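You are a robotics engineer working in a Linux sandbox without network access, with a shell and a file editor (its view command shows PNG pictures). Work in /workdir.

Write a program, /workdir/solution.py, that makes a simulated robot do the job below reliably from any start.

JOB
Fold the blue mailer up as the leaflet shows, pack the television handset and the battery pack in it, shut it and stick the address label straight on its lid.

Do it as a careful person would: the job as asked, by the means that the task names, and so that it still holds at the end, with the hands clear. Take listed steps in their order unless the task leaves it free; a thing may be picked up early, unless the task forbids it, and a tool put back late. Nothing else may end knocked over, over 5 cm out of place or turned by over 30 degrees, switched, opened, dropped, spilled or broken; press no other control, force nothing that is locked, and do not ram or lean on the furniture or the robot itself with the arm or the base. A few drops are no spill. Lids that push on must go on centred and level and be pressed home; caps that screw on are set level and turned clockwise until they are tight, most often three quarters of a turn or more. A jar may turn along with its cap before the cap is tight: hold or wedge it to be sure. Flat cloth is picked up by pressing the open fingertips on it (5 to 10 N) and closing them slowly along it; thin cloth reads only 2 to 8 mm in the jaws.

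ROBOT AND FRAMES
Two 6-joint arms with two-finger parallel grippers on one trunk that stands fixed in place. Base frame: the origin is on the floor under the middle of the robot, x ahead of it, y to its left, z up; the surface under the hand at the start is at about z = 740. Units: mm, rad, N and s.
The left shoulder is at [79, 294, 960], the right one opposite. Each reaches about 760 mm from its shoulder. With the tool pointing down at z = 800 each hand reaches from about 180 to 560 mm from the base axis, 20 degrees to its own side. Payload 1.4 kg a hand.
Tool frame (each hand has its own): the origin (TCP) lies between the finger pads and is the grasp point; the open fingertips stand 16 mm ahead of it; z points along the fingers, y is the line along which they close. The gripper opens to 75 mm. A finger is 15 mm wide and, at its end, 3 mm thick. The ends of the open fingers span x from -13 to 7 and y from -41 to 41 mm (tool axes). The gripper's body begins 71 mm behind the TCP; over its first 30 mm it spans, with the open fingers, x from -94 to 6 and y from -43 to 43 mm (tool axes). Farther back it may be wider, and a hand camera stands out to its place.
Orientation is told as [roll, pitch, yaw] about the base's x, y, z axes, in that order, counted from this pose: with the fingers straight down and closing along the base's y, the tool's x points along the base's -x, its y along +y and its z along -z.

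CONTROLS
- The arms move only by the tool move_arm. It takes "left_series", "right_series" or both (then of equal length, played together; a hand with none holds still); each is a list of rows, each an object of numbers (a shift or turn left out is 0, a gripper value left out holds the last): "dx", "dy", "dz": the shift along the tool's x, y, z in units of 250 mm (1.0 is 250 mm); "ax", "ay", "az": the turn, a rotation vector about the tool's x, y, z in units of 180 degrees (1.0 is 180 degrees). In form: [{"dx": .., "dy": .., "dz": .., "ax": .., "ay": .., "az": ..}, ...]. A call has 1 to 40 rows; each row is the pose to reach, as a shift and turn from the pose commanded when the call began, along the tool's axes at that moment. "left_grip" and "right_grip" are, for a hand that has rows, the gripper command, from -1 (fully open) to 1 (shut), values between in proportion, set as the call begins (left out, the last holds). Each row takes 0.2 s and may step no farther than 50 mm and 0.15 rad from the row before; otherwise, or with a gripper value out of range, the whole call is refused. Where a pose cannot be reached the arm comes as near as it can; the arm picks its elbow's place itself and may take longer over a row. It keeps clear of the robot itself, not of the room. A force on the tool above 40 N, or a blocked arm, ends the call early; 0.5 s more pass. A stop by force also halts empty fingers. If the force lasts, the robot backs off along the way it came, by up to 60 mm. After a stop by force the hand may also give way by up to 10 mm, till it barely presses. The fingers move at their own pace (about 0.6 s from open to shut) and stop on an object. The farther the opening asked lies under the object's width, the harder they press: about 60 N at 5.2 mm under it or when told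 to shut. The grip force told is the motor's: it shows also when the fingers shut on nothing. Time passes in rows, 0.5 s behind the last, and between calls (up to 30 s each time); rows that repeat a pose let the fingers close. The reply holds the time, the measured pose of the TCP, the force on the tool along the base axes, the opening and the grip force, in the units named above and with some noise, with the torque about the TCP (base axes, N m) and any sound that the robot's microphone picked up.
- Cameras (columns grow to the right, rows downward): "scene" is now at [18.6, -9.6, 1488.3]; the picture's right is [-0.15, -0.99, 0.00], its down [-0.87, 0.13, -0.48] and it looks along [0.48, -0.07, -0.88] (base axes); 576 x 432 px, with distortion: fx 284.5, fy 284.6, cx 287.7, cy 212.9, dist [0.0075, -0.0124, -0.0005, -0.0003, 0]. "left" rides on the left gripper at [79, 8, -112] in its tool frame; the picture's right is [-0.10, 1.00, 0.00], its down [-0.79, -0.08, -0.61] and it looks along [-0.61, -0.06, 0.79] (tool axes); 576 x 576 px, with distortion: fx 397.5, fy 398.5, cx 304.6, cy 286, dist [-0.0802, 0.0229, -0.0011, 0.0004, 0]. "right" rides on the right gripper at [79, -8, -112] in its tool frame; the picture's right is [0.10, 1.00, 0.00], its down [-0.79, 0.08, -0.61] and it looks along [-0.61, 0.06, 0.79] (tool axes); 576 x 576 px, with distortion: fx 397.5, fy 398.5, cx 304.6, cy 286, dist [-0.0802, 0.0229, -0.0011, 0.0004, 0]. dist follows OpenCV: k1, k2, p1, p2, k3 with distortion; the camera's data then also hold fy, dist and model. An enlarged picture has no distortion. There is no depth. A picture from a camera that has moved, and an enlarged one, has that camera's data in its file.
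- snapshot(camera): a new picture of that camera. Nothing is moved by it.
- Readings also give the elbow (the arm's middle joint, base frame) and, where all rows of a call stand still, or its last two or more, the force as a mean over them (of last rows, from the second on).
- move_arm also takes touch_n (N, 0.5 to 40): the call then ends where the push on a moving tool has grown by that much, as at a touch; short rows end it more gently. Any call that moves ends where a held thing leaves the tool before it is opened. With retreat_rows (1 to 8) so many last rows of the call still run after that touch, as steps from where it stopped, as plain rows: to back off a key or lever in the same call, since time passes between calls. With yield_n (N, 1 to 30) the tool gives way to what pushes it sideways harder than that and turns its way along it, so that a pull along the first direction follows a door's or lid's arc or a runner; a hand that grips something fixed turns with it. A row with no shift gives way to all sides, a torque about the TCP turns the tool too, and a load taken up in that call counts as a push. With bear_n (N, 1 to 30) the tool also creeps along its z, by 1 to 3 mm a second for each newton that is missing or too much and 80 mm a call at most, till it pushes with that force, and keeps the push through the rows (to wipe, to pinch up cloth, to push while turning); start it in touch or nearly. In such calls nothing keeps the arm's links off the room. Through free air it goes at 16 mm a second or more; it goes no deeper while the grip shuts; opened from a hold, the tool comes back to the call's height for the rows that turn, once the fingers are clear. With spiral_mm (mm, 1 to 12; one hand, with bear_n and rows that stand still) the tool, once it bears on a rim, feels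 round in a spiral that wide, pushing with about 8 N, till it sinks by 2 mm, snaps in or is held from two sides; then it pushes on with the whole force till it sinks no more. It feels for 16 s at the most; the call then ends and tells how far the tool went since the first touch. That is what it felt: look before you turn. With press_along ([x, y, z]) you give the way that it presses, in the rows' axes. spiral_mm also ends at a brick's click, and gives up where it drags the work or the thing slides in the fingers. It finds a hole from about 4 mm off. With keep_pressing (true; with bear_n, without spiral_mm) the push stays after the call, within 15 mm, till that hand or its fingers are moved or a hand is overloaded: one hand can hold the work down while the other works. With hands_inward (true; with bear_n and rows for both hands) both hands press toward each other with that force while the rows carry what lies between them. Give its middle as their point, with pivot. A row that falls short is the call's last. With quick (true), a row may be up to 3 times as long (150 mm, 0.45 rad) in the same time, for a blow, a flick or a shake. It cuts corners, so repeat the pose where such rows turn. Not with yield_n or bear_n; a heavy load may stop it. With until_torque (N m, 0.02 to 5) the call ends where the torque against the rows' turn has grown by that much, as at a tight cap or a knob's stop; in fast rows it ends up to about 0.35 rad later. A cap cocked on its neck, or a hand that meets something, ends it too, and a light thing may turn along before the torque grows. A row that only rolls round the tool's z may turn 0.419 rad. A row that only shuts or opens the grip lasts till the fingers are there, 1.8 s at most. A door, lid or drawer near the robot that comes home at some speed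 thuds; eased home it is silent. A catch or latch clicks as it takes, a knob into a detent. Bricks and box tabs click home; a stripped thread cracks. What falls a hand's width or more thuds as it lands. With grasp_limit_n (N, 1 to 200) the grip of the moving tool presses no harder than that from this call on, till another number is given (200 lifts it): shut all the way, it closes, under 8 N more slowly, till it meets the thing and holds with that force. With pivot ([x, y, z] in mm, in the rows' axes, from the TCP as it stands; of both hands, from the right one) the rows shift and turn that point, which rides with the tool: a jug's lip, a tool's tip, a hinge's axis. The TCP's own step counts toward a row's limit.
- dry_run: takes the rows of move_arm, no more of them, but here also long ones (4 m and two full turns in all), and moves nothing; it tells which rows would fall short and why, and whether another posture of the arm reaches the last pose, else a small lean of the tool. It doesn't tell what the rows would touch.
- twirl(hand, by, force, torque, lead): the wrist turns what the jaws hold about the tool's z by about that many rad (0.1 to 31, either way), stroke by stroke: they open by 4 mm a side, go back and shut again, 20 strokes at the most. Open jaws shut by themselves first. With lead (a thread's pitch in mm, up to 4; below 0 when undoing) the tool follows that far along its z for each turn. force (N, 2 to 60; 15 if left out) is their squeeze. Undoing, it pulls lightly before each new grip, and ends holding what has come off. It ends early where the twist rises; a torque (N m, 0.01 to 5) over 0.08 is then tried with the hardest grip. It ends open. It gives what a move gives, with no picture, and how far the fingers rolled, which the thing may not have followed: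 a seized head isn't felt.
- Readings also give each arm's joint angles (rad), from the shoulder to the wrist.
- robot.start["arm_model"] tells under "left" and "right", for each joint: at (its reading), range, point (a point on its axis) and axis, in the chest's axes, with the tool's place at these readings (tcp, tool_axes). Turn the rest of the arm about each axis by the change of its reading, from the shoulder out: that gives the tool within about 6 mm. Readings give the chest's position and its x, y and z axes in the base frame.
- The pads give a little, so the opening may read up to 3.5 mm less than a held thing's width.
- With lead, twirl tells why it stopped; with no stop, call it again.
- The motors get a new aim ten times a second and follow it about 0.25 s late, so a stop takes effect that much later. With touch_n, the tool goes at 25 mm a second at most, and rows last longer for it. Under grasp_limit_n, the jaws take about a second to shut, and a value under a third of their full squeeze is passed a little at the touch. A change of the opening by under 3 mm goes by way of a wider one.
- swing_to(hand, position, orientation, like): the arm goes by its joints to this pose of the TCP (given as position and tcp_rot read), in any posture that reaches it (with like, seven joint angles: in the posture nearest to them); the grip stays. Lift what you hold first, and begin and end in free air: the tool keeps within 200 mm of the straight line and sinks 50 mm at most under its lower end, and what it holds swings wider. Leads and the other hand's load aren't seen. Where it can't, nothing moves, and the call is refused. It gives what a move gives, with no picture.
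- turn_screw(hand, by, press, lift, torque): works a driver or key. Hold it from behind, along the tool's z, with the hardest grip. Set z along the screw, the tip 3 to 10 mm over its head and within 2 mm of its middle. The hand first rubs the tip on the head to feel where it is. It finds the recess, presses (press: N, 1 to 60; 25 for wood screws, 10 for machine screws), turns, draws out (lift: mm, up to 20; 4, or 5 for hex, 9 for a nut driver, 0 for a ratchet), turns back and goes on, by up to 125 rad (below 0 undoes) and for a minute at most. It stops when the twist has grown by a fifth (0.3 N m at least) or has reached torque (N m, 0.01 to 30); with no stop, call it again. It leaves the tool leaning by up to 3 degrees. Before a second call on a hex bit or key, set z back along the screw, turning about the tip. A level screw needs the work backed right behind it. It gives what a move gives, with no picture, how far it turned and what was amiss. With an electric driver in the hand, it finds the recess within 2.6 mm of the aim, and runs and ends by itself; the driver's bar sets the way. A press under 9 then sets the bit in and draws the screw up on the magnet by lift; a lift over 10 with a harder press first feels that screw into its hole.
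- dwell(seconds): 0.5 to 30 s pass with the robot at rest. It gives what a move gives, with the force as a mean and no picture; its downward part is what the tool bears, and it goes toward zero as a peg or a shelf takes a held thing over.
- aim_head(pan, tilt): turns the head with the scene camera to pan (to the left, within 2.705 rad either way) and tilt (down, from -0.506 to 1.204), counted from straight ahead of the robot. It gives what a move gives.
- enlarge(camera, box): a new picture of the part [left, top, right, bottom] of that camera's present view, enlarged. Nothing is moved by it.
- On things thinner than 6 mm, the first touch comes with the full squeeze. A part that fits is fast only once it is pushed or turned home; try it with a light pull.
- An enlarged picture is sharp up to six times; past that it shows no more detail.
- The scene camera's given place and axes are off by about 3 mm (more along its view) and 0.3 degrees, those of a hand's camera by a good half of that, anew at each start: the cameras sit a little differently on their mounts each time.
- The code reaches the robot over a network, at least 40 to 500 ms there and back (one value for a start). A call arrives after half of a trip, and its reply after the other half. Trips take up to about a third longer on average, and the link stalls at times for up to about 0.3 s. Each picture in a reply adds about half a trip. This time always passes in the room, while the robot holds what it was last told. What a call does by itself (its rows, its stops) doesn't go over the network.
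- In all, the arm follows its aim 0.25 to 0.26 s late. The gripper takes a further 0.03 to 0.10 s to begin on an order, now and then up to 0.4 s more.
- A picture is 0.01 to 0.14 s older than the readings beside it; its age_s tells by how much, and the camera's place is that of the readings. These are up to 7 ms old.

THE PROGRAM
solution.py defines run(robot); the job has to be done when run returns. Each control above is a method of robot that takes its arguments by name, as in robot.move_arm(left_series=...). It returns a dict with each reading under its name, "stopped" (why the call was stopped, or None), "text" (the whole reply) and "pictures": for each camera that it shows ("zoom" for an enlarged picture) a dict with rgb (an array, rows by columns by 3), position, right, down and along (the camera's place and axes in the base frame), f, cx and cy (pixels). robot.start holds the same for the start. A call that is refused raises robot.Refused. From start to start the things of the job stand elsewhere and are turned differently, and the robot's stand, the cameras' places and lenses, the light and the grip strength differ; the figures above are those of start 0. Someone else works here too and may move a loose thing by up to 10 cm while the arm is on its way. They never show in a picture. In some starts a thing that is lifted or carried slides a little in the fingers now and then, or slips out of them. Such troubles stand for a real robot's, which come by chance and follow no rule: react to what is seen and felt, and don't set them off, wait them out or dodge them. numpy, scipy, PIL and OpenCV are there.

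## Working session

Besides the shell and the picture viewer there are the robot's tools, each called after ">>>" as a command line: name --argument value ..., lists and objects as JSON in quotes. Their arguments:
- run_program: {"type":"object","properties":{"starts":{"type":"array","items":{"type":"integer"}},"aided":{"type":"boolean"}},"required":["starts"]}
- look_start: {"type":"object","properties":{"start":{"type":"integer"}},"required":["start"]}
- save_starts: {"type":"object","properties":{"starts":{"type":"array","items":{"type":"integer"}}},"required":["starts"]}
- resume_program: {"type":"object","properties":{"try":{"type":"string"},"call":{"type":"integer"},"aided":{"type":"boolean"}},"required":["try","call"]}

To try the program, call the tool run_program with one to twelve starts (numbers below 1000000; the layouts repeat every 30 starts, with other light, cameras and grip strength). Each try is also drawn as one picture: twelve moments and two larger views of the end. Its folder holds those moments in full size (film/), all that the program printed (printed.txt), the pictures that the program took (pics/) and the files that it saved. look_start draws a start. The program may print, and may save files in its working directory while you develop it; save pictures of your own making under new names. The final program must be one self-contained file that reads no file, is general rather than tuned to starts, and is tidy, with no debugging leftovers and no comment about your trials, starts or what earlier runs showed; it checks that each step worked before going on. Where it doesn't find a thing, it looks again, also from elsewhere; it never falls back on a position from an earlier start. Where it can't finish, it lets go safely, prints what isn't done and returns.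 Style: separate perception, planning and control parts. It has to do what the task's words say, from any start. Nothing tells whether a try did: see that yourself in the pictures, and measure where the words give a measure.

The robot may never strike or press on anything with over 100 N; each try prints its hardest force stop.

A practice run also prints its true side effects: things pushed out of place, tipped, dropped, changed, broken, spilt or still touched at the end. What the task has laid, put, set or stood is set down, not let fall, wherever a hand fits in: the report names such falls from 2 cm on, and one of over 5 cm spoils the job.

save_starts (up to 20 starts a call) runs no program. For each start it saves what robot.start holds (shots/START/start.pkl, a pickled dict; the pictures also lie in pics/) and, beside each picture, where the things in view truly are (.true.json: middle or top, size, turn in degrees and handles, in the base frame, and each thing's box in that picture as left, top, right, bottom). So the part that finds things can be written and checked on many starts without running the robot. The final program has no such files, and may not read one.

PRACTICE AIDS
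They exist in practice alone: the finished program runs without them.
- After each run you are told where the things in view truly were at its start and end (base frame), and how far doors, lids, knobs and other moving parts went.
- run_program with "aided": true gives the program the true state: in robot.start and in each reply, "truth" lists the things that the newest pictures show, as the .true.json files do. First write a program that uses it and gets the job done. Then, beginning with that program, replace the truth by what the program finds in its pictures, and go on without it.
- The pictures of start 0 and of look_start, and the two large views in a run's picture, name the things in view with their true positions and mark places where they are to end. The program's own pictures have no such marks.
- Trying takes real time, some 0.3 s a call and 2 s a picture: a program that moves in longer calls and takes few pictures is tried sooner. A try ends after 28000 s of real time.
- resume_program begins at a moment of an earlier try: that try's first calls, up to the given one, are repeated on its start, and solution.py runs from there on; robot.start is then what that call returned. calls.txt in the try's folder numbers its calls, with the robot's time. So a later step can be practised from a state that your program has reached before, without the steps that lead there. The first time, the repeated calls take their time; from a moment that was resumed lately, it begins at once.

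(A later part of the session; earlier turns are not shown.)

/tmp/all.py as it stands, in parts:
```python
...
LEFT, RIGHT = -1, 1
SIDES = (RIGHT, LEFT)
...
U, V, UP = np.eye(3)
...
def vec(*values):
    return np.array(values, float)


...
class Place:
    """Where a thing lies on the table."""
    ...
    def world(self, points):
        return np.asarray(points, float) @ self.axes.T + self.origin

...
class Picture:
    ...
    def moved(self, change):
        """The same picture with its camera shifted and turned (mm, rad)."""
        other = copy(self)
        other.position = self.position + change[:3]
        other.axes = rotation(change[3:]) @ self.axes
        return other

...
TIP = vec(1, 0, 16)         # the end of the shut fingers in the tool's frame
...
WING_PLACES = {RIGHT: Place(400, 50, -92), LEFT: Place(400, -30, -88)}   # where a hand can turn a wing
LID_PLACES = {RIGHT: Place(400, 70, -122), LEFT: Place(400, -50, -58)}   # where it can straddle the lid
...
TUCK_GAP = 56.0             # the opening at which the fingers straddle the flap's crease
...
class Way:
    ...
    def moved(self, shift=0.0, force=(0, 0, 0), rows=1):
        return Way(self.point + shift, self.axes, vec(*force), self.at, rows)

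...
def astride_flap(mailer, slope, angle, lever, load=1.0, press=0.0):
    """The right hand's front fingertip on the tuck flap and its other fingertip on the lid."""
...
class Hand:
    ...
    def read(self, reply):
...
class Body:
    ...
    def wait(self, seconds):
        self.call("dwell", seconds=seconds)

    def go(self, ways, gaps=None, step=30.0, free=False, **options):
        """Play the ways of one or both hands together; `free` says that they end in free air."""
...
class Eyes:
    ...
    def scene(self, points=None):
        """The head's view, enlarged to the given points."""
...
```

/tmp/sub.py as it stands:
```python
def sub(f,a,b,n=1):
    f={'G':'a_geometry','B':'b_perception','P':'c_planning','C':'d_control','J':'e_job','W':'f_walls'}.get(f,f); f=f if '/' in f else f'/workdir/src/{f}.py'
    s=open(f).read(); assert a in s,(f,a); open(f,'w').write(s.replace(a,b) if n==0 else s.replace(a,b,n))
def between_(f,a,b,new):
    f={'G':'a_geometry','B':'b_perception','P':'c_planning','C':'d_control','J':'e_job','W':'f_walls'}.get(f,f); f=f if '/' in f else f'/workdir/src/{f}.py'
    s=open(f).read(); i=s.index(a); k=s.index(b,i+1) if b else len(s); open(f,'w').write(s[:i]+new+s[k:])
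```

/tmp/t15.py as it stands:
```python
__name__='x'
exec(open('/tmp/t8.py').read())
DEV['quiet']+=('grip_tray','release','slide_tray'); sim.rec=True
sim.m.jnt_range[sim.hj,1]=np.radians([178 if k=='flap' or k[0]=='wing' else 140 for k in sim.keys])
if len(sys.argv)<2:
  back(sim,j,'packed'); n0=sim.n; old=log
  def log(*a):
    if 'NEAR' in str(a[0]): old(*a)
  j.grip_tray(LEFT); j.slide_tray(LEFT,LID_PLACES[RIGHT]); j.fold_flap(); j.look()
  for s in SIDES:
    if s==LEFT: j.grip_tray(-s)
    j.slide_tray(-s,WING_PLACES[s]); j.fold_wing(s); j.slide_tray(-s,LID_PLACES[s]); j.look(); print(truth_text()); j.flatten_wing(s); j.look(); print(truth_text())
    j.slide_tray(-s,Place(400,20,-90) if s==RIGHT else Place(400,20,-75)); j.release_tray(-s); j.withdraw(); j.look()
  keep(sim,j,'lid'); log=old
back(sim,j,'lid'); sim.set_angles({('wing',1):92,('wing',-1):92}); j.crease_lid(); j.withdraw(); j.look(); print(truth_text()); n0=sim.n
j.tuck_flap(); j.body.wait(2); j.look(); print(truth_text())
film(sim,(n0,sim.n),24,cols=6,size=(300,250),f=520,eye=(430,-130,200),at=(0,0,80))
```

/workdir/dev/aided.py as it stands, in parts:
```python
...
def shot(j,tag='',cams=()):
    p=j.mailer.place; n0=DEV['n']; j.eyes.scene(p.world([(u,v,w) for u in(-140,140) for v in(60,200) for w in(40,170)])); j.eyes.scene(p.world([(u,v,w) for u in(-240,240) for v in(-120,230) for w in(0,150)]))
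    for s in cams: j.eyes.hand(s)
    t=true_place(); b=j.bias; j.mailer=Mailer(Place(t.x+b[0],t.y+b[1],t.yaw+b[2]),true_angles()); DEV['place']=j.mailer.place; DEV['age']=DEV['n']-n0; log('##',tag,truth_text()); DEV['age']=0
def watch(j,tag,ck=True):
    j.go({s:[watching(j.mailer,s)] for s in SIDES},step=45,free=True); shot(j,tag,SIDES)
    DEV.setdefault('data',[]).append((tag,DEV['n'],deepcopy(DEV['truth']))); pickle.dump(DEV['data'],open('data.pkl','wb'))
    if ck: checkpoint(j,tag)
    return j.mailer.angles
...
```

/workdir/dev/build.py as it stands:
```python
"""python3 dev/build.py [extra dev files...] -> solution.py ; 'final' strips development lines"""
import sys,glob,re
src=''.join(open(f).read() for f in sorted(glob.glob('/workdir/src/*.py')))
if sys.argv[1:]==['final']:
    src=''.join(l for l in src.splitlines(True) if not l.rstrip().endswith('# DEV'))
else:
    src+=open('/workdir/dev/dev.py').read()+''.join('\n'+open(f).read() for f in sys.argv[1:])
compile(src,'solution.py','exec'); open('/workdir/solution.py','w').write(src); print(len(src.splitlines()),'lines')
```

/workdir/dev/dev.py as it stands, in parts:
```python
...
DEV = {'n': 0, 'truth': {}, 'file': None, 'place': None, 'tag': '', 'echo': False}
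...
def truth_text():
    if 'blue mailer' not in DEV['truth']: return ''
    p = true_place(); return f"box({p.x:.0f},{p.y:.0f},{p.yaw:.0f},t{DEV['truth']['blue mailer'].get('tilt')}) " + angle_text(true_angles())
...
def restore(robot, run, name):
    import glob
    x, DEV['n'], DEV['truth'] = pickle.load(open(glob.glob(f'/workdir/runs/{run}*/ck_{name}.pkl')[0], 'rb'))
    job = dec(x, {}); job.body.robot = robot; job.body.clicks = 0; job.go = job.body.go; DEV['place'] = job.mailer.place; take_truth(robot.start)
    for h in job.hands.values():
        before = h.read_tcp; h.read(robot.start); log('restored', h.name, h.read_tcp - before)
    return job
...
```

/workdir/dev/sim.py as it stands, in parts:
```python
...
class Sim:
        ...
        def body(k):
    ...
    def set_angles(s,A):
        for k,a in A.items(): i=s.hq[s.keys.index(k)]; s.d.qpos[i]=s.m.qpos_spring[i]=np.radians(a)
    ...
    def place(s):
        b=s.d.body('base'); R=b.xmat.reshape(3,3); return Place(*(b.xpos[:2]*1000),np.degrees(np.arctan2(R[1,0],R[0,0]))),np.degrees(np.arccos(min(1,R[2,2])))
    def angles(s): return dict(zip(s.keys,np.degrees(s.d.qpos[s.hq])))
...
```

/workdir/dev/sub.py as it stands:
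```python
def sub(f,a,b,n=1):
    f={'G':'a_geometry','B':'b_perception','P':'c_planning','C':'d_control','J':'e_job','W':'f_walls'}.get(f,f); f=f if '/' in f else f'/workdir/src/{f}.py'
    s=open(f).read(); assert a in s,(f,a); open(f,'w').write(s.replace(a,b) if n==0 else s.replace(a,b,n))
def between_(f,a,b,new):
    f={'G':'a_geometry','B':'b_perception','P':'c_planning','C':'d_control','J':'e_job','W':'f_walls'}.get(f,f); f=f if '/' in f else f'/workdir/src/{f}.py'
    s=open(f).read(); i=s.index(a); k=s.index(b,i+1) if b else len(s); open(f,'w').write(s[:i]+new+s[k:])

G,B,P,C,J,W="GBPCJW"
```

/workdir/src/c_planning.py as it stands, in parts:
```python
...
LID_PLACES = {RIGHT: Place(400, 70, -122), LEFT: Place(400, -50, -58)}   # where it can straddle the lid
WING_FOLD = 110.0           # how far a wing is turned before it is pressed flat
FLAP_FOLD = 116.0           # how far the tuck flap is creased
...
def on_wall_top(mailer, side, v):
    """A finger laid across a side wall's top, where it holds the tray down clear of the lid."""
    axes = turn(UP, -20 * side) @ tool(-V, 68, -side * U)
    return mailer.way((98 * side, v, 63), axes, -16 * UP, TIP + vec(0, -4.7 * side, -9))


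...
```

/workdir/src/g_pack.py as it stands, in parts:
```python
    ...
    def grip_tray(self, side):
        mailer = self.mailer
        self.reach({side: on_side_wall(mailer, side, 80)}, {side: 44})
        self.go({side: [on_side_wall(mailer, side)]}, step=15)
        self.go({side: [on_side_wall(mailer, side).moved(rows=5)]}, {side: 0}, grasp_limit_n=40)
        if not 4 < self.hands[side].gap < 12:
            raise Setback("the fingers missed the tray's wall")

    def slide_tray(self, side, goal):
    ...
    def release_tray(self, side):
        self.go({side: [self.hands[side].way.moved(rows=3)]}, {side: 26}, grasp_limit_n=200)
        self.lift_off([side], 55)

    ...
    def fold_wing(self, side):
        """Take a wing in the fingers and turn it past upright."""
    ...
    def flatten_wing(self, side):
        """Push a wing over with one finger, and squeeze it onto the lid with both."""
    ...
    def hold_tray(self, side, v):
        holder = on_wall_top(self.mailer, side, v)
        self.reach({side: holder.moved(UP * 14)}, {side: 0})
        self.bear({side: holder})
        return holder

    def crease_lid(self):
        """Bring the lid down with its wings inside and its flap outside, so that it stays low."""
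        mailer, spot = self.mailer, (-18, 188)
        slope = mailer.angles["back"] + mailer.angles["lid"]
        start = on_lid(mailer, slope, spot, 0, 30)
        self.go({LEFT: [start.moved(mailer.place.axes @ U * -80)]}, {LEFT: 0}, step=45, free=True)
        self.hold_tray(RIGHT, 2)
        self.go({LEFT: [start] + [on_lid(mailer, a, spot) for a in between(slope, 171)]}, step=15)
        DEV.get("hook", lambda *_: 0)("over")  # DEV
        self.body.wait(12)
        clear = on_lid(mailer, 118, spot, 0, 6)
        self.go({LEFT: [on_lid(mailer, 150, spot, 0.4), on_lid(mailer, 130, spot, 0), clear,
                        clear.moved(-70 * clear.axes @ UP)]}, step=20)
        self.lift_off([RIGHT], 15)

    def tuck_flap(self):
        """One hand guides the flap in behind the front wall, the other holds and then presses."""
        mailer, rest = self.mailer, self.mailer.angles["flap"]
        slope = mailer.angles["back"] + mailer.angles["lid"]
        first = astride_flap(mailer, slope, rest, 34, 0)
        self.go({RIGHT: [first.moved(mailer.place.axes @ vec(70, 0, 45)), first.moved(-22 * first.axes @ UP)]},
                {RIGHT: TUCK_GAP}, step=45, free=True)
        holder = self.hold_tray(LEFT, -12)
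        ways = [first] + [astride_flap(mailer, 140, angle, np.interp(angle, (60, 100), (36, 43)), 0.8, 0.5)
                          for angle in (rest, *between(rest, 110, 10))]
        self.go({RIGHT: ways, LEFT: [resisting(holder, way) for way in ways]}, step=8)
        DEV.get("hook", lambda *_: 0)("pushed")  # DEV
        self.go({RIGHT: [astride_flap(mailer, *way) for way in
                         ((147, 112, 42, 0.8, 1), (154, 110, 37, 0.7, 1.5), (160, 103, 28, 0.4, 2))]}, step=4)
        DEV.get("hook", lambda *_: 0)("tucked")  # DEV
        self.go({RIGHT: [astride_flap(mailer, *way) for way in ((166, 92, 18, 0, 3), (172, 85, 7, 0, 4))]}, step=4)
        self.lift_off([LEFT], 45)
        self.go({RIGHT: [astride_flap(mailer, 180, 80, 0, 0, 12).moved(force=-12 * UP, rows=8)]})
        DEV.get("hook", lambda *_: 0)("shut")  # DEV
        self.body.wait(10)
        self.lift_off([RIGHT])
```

```bash
cd /workdir; python3 - <<'E'
exec(open('/workdir/dev/sub.py').read())
K='/workdir/src/g_pack.py'
between_(K,'        slope = mailer.angles["back"] + mailer.angles["lid"]\n        first = astride','        holder = self.hold_tray(LEFT','''        first = astride_flap(mailer, 140, rest, 36, 0).moved(mailer.place.axes @ vec(0, 8, 18))
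        self.go({RIGHT: [first.moved(mailer.place.axes @ vec(70, 0, 30)), first.moved(UP * 28)]},
                {RIGHT: TUCK_GAP}, step=45, free=True)
''')
sub(P,'WING_FOLD =','SHUT_PLACE = Place(360, 10, -88)\nWING_FOLD =')
sub(P,'(98 * side, v, 63), axes, -16 * UP, TIP + vec(0, -4.7 * side, -9))','(98 * side, v, 63), axes, -16 * UP, TIP + vec(0, -4.4 * side, -7.5))')
s=open('/tmp/t15.py').read()
s=s.replace("Place(400,20,-75))","SHUT_PLACE)").replace("sim.set_angles({('wing',1):92,('wing',-1):92}); ","")
open('/tmp/t15.py','w').write(s)
E
cat > dev/r10.py <<'E'
@guarded
def run(robot):
    DEV['quiet']=('scene','hand','park','checkpoint','bear','watch','calibrate','reach','lift_off','grip_tray','release_tray','slide_tray','fold_wing'); DEV['plan']=0
    j=restore(robot,'076','flap')
    def hook(tag):
        p=j.mailer.place; j.eyes.scene(p.world([(u,v,w) for u in(-140,140) for v in(-70,110) for w in(0,150)])); log('##',tag,truth_text())
    for s in SIDES:
        j.grip_tray(-s); j.slide_tray(-s,WING_PLACES[s]); j.fold_wing(s); j.slide_tray(-s,LID_PLACES[s]); shot(j,'turned',[s]); j.flatten_wing(s); shot(j,'flat',[s])
        j.slide_tray(-s,Place(400,20,-90) if s==RIGHT else SHUT_PLACE); j.release_tray(-s); watch(j,'wing%d'%s)
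    DEV['hook']=hook
    j.crease_lid(); watch(j,'creased'); j.tuck_flap(); j.body.wait(3); hook('after'); watch(j,'end')
E
python3 dev/build.py dev/aided.py dev/r10.py; time python3 /tmp/t15.py 2>&1 | cut -c1-230 | tail -n +5
```

```text
1899 lines
box(400,71,-122,t0) F=84 B=80 L=-41 T=65 Rfe=89 Rbe=89 Rw=60 Ro=90 Rt=90 Ri=90 Lfe=89 Lbe=89 Lo=90 Lt=90 Li=90
box(405,71,-122,t0) F=84 B=80 L=-41 T=65 Rfe=89 Rbe=89 Rw=84 Ro=90 Rt=90 Ri=90 Lfe=89 Lbe=89 Lo=90 Lt=90 Li=90
box(402,-52,-58,t0) F=84 B=80 L=-41 T=65 Rfe=89 Rbe=89 Rw=84 Ro=90 Rt=90 Ri=90 Lfe=89 Lbe=89 Lw=59 Lo=90 Lt=90 Li=90
box(405,-52,-58,t0) F=84 B=81 L=-41 T=65 Rfe=89 Rbe=90 Rw=84 Ro=90 Rt=90 Ri=90 Lfe=89 Lbe=89 Lw=84 Lo=90 Lt=90 Li=90
[67] crease_lid<<module> t=138 |l[-96 146  79] P[-1.3  0.2  0.4] g-0
[70] crease_lid<<module> t=150 |r[90 18 64] P[  2.4  -2.2 -14.5] g-0 |l[-13  -4  84] P[ 0.4 -1.6 -4.1] g-0 box(362,1,-82,t0) B=91 L=72 Rw=124 Ro=89 Rt=92 Ri=89 Lw=87   L.body>flap:1 L.f+0>lid:8 L.f-0>lid:2 L.f-2>lid:2 L.f-3>lid:1 
[71] crease_lid<<module> t=162 |r[91 23 64] P[  3.4  -3.4 -13.9] g-0 |l[-15   5  82] P[ 0.  -3.2 -3.3] g-0 box(356,-5,-72,t0) L=67 Rw=123   L.f+0>lid:7 R.f+0>wingR:6 R.f-0>topR:24
[72] crease_lid<<module> t=165 |r[91 25 64] P[  3.6  -3.7 -13.8] g-0 |l[-75  46 176] P[ 1.5 -0.3 -1.1] g-0 box(358,-6,-72,t0) B=90 L=39 Rw=104 Rt=91 Lw=86   L.f+0>lid:5 R.f+0>wingR:3 R.f-0>topR:18
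[74] withdraw<<module> t=169 |r[232 -38 132] P[-1.9 -0.4 -1.7] g-0 |l[-232  -40  130] P[ 2.5 -0.5 -2.1] g-0 box(359,-6,-72,t0) B=86 L=37 Rw=85 Ro=90 Rt=90 Ri=90 Lw=85   R.f+0>wingR:1
[75] aided_look<<module>
box(359,-6,-72,t0) F=84 B=86 L=37 T=65 Rfe=89 Rbe=89 Rw=85 Ro=90 Rt=90 Ri=90 Lfe=89 Lbe=89 Lw=85 Lo=90 Lt=90 Li=90
[76] tuck_flap<<module> t=174 |r[ 18 -26 158] P[ 0.6  0.2 -1. ] g56
   NEAR {'left trunk': (5, 8), 'left joint': (5, 8)}
Traceback (most recent call last):
  File "/tmp/t15.py", line 16, in <module>
    j.tuck_flap(); j.body.wait(2); j.look(); print(truth_text())
    ~~~~~~~~~~~^^
  File "/tmp/all.py", line 1742, in tuck_flap
    holder = self.hold_tray(LEFT, -12)
  File "/tmp/all.py", line 1718, in hold_tray
    self.bear({side: holder})
    ~~~~~~~~~^^^^^^^^^^^^^^^^
  File "/tmp/all.py", line 1299, in bear
    self.go({side: [way.moved(UP * 3, rows=2), way.moved(force=-UP * 2, rows=4),
    ~~~~~~~^^^^^^^^^^^^^^^^^^^^^^^^^^^^^^^^^^^^^^^^^^^^^^^^^^^^^^^^^^^^^^^^^^^^^
  File "/tmp/all.py", line 1155, in go
    rows = self._rows(self._interpolated(ways, step))
  File "/tmp/all.py", line 1222, in _rows
    plans = {side: self.hands[side].plan(track) for side, track in ways.items()}
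                   ~~~~~~~~~~~~~~~~~~~~~^^^^^^^
  File "/tmp/all.py", line 1114, in plan
    raise Setback(f"the {self.name} hand does not reach {way.point.round()}")
x.Setback: the left hand does not reach [317.  84. 812.]
real	1m34.262s
user	1m34.167s
sys	0m0.111s
```

```bash
cd /workdir; ls; wc -l src/*.py dev/*.py; cat dev/r10.py; cat src/g_pack.py
```

```text
dev
pics
runs
shots
solution.py
src
start0
   203 src/a_geometry.py
   263 src/b_perception.py
   137 src/b_things.py
   401 src/c_planning.py
   253 src/d_control.py
   112 src/e_job.py
   214 src/f_walls.py
   172 src/g_pack.py
    12 dev/a1.py
    39 dev/a2.py
    29 dev/a3.py
    20 dev/a4.py
    13 dev/a5.py
    20 dev/aided.py
    25 dev/blank.py
     8 dev/build.py
    56 dev/clear.py
    92 dev/ctl.py
   111 dev/dev.py
    19 dev/e1.py
    44 dev/e10.py
    32 dev/e11.py
    23 dev/e12.py
    17 dev/e2.py
    20 dev/e3.py
    26 dev/e4.py
    27 dev/e5.py
    25 dev/e6.py
    24 dev/e7.py
    22 dev/e8.py
    23 dev/e9.py
    23 dev/fit_hull.py
    50 dev/fit_hull2.py
    51 dev/h.py
    25 dev/kin.py
    88 dev/lib.py
    23 dev/oracle.py
    11 dev/r1.py
    11 dev/r10.py
    12 dev/r2.py
    15 dev/r3.py
    25 dev/r4.py
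    11 dev/r5.py
    21 dev/r6.py
    23 dev/r7.py
     6 dev/r8.py
    14 dev/r9.py
    15 dev/sheet.py
   169 dev/sim.py
     8 dev/sub.py
    19 dev/util.py
     6 dev/zs.py
  3108 total
@guarded
def run(robot):
    DEV['quiet']=('scene','hand','park','checkpoint','bear','watch','calibrate','reach','lift_off','grip_tray','release_tray','slide_tray','fold_wing'); DEV['plan']=0
    j=restore(robot,'076','flap')
    def hook(tag):
        p=j.mailer.place; j.eyes.scene(p.world([(u,v,w) for u in(-140,140) for v in(-70,110) for w in(0,150)])); log('##',tag,truth_text())
    for s in SIDES:
        j.grip_tray(-s); j.slide_tray(-s,WING_PLACES[s]); j.fold_wing(s); j.slide_tray(-s,LID_PLACES[s]); shot(j,'turned',[s]); j.flatten_wing(s); shot(j,'flat',[s])
        j.slide_tray(-s,Place(400,20,-90) if s==RIGHT else SHUT_PLACE); j.release_tray(-s); watch(j,'wing%d'%s)
    DEV['hook']=hook
    j.crease_lid(); watch(j,'creased'); j.tuck_flap(); j.body.wait(3); hook('after'); watch(j,'end')

    # ---- packing ----

    def choose_grasp(self, place, across, pitches):
        hand = self.hands[LEFT]
        return next((grasp for grasp in grasps(place, across, pitches)
                     if hand.slack(on_thing(place.origin, grasp)) > 6), None)

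    def take(self, thing, place, across, pitches):
        """Go down to a thing, looking on the way, and grip it; tell its place and the grasp."""
        heights = [115, 42]
        for _ in range(6):
            grasp = self.choose_grasp(place, across, pitches)
            if grasp is None:
                raise Setback(f"the {thing.name} is out of reach")
            way = on_thing(place.origin, grasp)
            if not heights:
                break
            self.go({LEFT: [self.overhead(LEFT, way, heights[0])]}, {LEFT: OPEN}, step=45, free=True)
            seen = self.locate(thing, place)
            heights = heights[1:] if seen.distance(place) < 30 else [115, 42]
            place = seen
        else:
            raise Setback(f"the {thing.name} does not lie still")
        self.go({LEFT: [way.moved(UP * 24), way.moved(rows=3)]})
        self.go({LEFT: [way.moved(rows=5)]}, {LEFT: 0}, grasp_limit_n=40)
        if abs(self.hands[LEFT].gap + 1.5 - grasp.width) > 4.5:
            self.let_go(OPEN)
            raise Setback(f"the fingers missed the {thing.name}")
        return place, grasp

    def let_go(self, gap):
        way = self.hands[LEFT].way
        self.go({LEFT: [way.moved(rows=3)]}, {LEFT: min(gap, OPEN)}, grasp_limit_n=200)
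        self.go({LEFT: [way.moved(-85 * way.axes @ UP)]})

    def stow(self, thing, place, spot):
        """Lay a thing aside, within easy reach and out of the mailer's way."""
        place, grasp = self.take(thing, place, WIDTHS[thing], (0, 14, 28, 42))
        ways = carrying([place.world(UP * 42), vec(*spot, TABLE + 42)], grasp, 180)
        down = ways[-1].moved(-UP * 42)
        self.go({LEFT: ways + [down.moved(UP * 6), down.moved(force=-3 * UP, rows=3)]}, step=35)
        self.let_go(grasp.width + 14)

    def pack(self, thing, place):
        """The handset goes along the back wall and the battery pack in front of it."""
        mailer = self.mailer
        across, pitch, camera, first, last, roll = PACKING[thing]
        place, grasp = self.take(thing, place, across, (pitch,))
        points = [place.world(UP * 25), mailer.place.world((-150, first, 78)),
                  mailer.place.world((0, first, 78))]
        if mailer.place.local(place.origin)[1] > 30:
            points.insert(1, mailer.place.world((-230, 0, 45)))
        ways = carrying(points, grasp, (mailer.place.yaw + camera) % 360)
        lean = turn(mailer.place.axes @ U, roll)
        above = replace(ways[-1], axes=lean @ ways[-1].axes)
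        floor = UP * (CARD + thing.width / 2 * sin(roll) - 78)
        ahead = mailer.place.axes @ V * (last - first)
        self.go({LEFT: ways + [above.moved(rows=3)]}, step=35)
        self.go({LEFT: [above.moved(floor + UP * 5), above.moved(floor + UP * 4 + ahead, rows=3),
                        above.moved(floor + ahead, -3 * UP, 3)]}, step=15)
        self.let_go(grasp.width + 9)

    # ---- the lid ----

    def grip_tray(self, side):
        mailer = self.mailer
        self.reach({side: on_side_wall(mailer, side, 80)}, {side: 44})
        self.go({side: [on_side_wall(mailer, side)]}, step=15)
        self.go({side: [on_side_wall(mailer, side).moved(rows=5)]}, {side: 0}, grasp_limit_n=40)
        if not 4 < self.hands[side].gap < 12:
            raise Setback("the fingers missed the tray's wall")

    def slide_tray(self, side, goal):
        place = self.mailer.place
        start = vec(place.x, place.y, place.yaw)
        change = vec(goal.x - place.x, goal.y - place.y, wrap(goal.yaw - place.yaw))
        self.go({side: [on_side_wall(Mailer(Place(*start + change * share), {}), side).moved(force=-2 * UP)
                        for share in (0, 0.25, 0.5, 0.75, 1)]}, step=20)
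        self.mailer.place = goal
        DEV["place"] = goal  # DEV

    def release_tray(self, side):
        self.go({side: [self.hands[side].way.moved(rows=3)]}, {side: 26}, grasp_limit_n=200)
        self.lift_off([side], 55)

    def fold_flap(self):
        mailer, rest = self.mailer, self.mailer.angles["flap"]
        grip = on_flap(mailer, rest, 0)
        self.go({RIGHT: [grip.moved(-70 * grip.axes @ UP)]}, {RIGHT: 36}, step=45, free=True)
        self.go({RIGHT: [grip]}, step=15)
        self.go({RIGHT: [grip.moved(rows=5)]}, {RIGHT: 0}, grasp_limit_n=25)
        self.go({RIGHT: [on_flap(mailer, angle) for angle in between(rest, FLAP_FOLD)]})
        self.body.wait(10)
        self.go({RIGHT: [on_flap(mailer, 90, 0.7), on_flap(mailer, 66, 0)]})
        self.go({}, {RIGHT: 18}, grasp_limit_n=200)
        free = self.hands[RIGHT].way
        self.go({RIGHT: [free.moved(-70 * free.axes @ UP)]}, free=True)

    def fold_wing(self, side):
        """Take a wing in the fingers and turn it past upright."""
        mailer, rest = self.mailer, self.mailer.angles["wing", side]
        grip = on_raised_wing(mailer, side, max(rest, 28))
        astride = grip.moved((on_raised_wing(mailer, side, rest).point - grip.point) * 1.5)
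        self.go({side: [astride.moved(-55 * grip.axes @ UP)]}, {side: 46}, step=45, free=True)
        self.go({side: [astride]}, step=15)
        self.go({side: [grip.moved(rows=5)]}, {side: 0}, grasp_limit_n=25)
        self.go({side: [on_raised_wing(mailer, side, angle) for angle in between(max(rest, 28), WING_FOLD)]})
        self.body.wait(4)
        self.go({side: [on_raised_wing(mailer, side, angle) for angle in between(WING_FOLD, 58)]})
        self.go({}, {side: 18}, grasp_limit_n=200)
        free = self.hands[side].way
        self.go({side: [free.moved(-70 * free.axes @ UP)]}, free=True)

    def flatten_wing(self, side):
        """Push a wing over with one finger, and squeeze it onto the lid with both."""
        mailer, name, holder = self.mailer, ("wing", side), self.hands[-side].way
        lever, rest = 33, mailer.angles[name]
        ways = [astride_lid(mailer, side, -lever * cos(angle), lever * sin(angle), 54,
                            0.6 * crease_moment(name, angle, rest) / lever)
                for angle in (rest, *between(rest, 100))]
        before = ways[0].moved(mailer.place.axes @ U * side * 22)
        outside = before.moved(-55 * before.axes @ UP)
        self.go({side: [outside]}, {side: 54}, step=45, free=True)
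        self.go({side: [before] + ways, -side: [holder] + [resisting(holder, way) for way in ways]}, step=15)
        ways = [astride_lid(mailer, side, ahead, 33, 38, push) for ahead, push in ((14, 2), (32, 1.3))]
        self.body.insist({side: ways, -side: [resisting(holder, way) for way in ways]}, {side: 38}, step=15)
        self.body.insist({side: [astride_lid(mailer, side, 28, 1, 0).moved(rows=12)], -side: [holder]},
                         {side: FLAT_GAP})
        self.body.insist({side: [astride_lid(mailer, side, 10, 36, 50), before, outside]}, {side: 54})

    def hold_tray(self, side, v):
        holder = on_wall_top(self.mailer, side, v)
        self.reach({side: holder.moved(UP * 14)}, {side: 0})
        self.bear({side: holder})
        return holder

    def crease_lid(self):
        """Bring the lid down with its wings inside and its flap outside, so that it stays low."""
        mailer, spot = self.mailer, (-18, 188)
        slope = mailer.angles["back"] + mailer.angles["lid"]
        start = on_lid(mailer, slope, spot, 0, 30)
        self.go({LEFT: [start.moved(mailer.place.axes @ U * -80)]}, {LEFT: 0}, step=45, free=True)
        self.hold_tray(RIGHT, 2)
        self.go({LEFT: [start] + [on_lid(mailer, a, spot) for a in between(slope, 171)]}, step=15)
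        DEV.get("hook", lambda *_: 0)("over")  # DEV
        self.body.wait(12)
        clear = on_lid(mailer, 118, spot, 0, 6)
        self.go({LEFT: [on_lid(mailer, 150, spot, 0.4), on_lid(mailer, 130, spot, 0), clear,
                        clear.moved(-70 * clear.axes @ UP)]}, step=20)
        self.lift_off([RIGHT], 15)

    def tuck_flap(self):
        """One hand guides the flap in behind the front wall, the other holds and then presses."""
        mailer, rest = self.mailer, self.mailer.angles["flap"]
        first = astride_flap(mailer, 140, rest, 36, 0).moved(mailer.place.axes @ vec(0, 8, 18))
        self.go({RIGHT: [first.moved(mailer.place.axes @ vec(70, 0, 30)), first.moved(UP * 28)]},
                {RIGHT: TUCK_GAP}, step=45, free=True)
        holder = self.hold_tray(LEFT, -12)
        ways = [first] + [astride_flap(mailer, 140, angle, np.interp(angle, (60, 100), (36, 43)), 0.8, 0.5)
                          for angle in (rest, *between(rest, 110, 10))]
        self.go({RIGHT: ways, LEFT: [resisting(holder, way) for way in ways]}, step=8)
        DEV.get("hook", lambda *_: 0)("pushed")  # DEV
        self.go({RIGHT: [astride_flap(mailer, *way) for way in
                         ((147, 112, 42, 0.8, 1), (154, 110, 37, 0.7, 1.5), (160, 103, 28, 0.4, 2))]}, step=4)
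        DEV.get("hook", lambda *_: 0)("tucked")  # DEV
        self.go({RIGHT: [astride_flap(mailer, *way) for way in ((166, 92, 18, 0, 3), (172, 85, 7, 0, 4))]}, step=4)
        self.lift_off([LEFT], 45)
        self.go({RIGHT: [astride_flap(mailer, 180, 80, 0, 0, 12).moved(force=-12 * UP, rows=8)]})
        DEV.get("hook", lambda *_: 0)("shut")  # DEV
        self.body.wait(10)
        self.lift_off([RIGHT])
```

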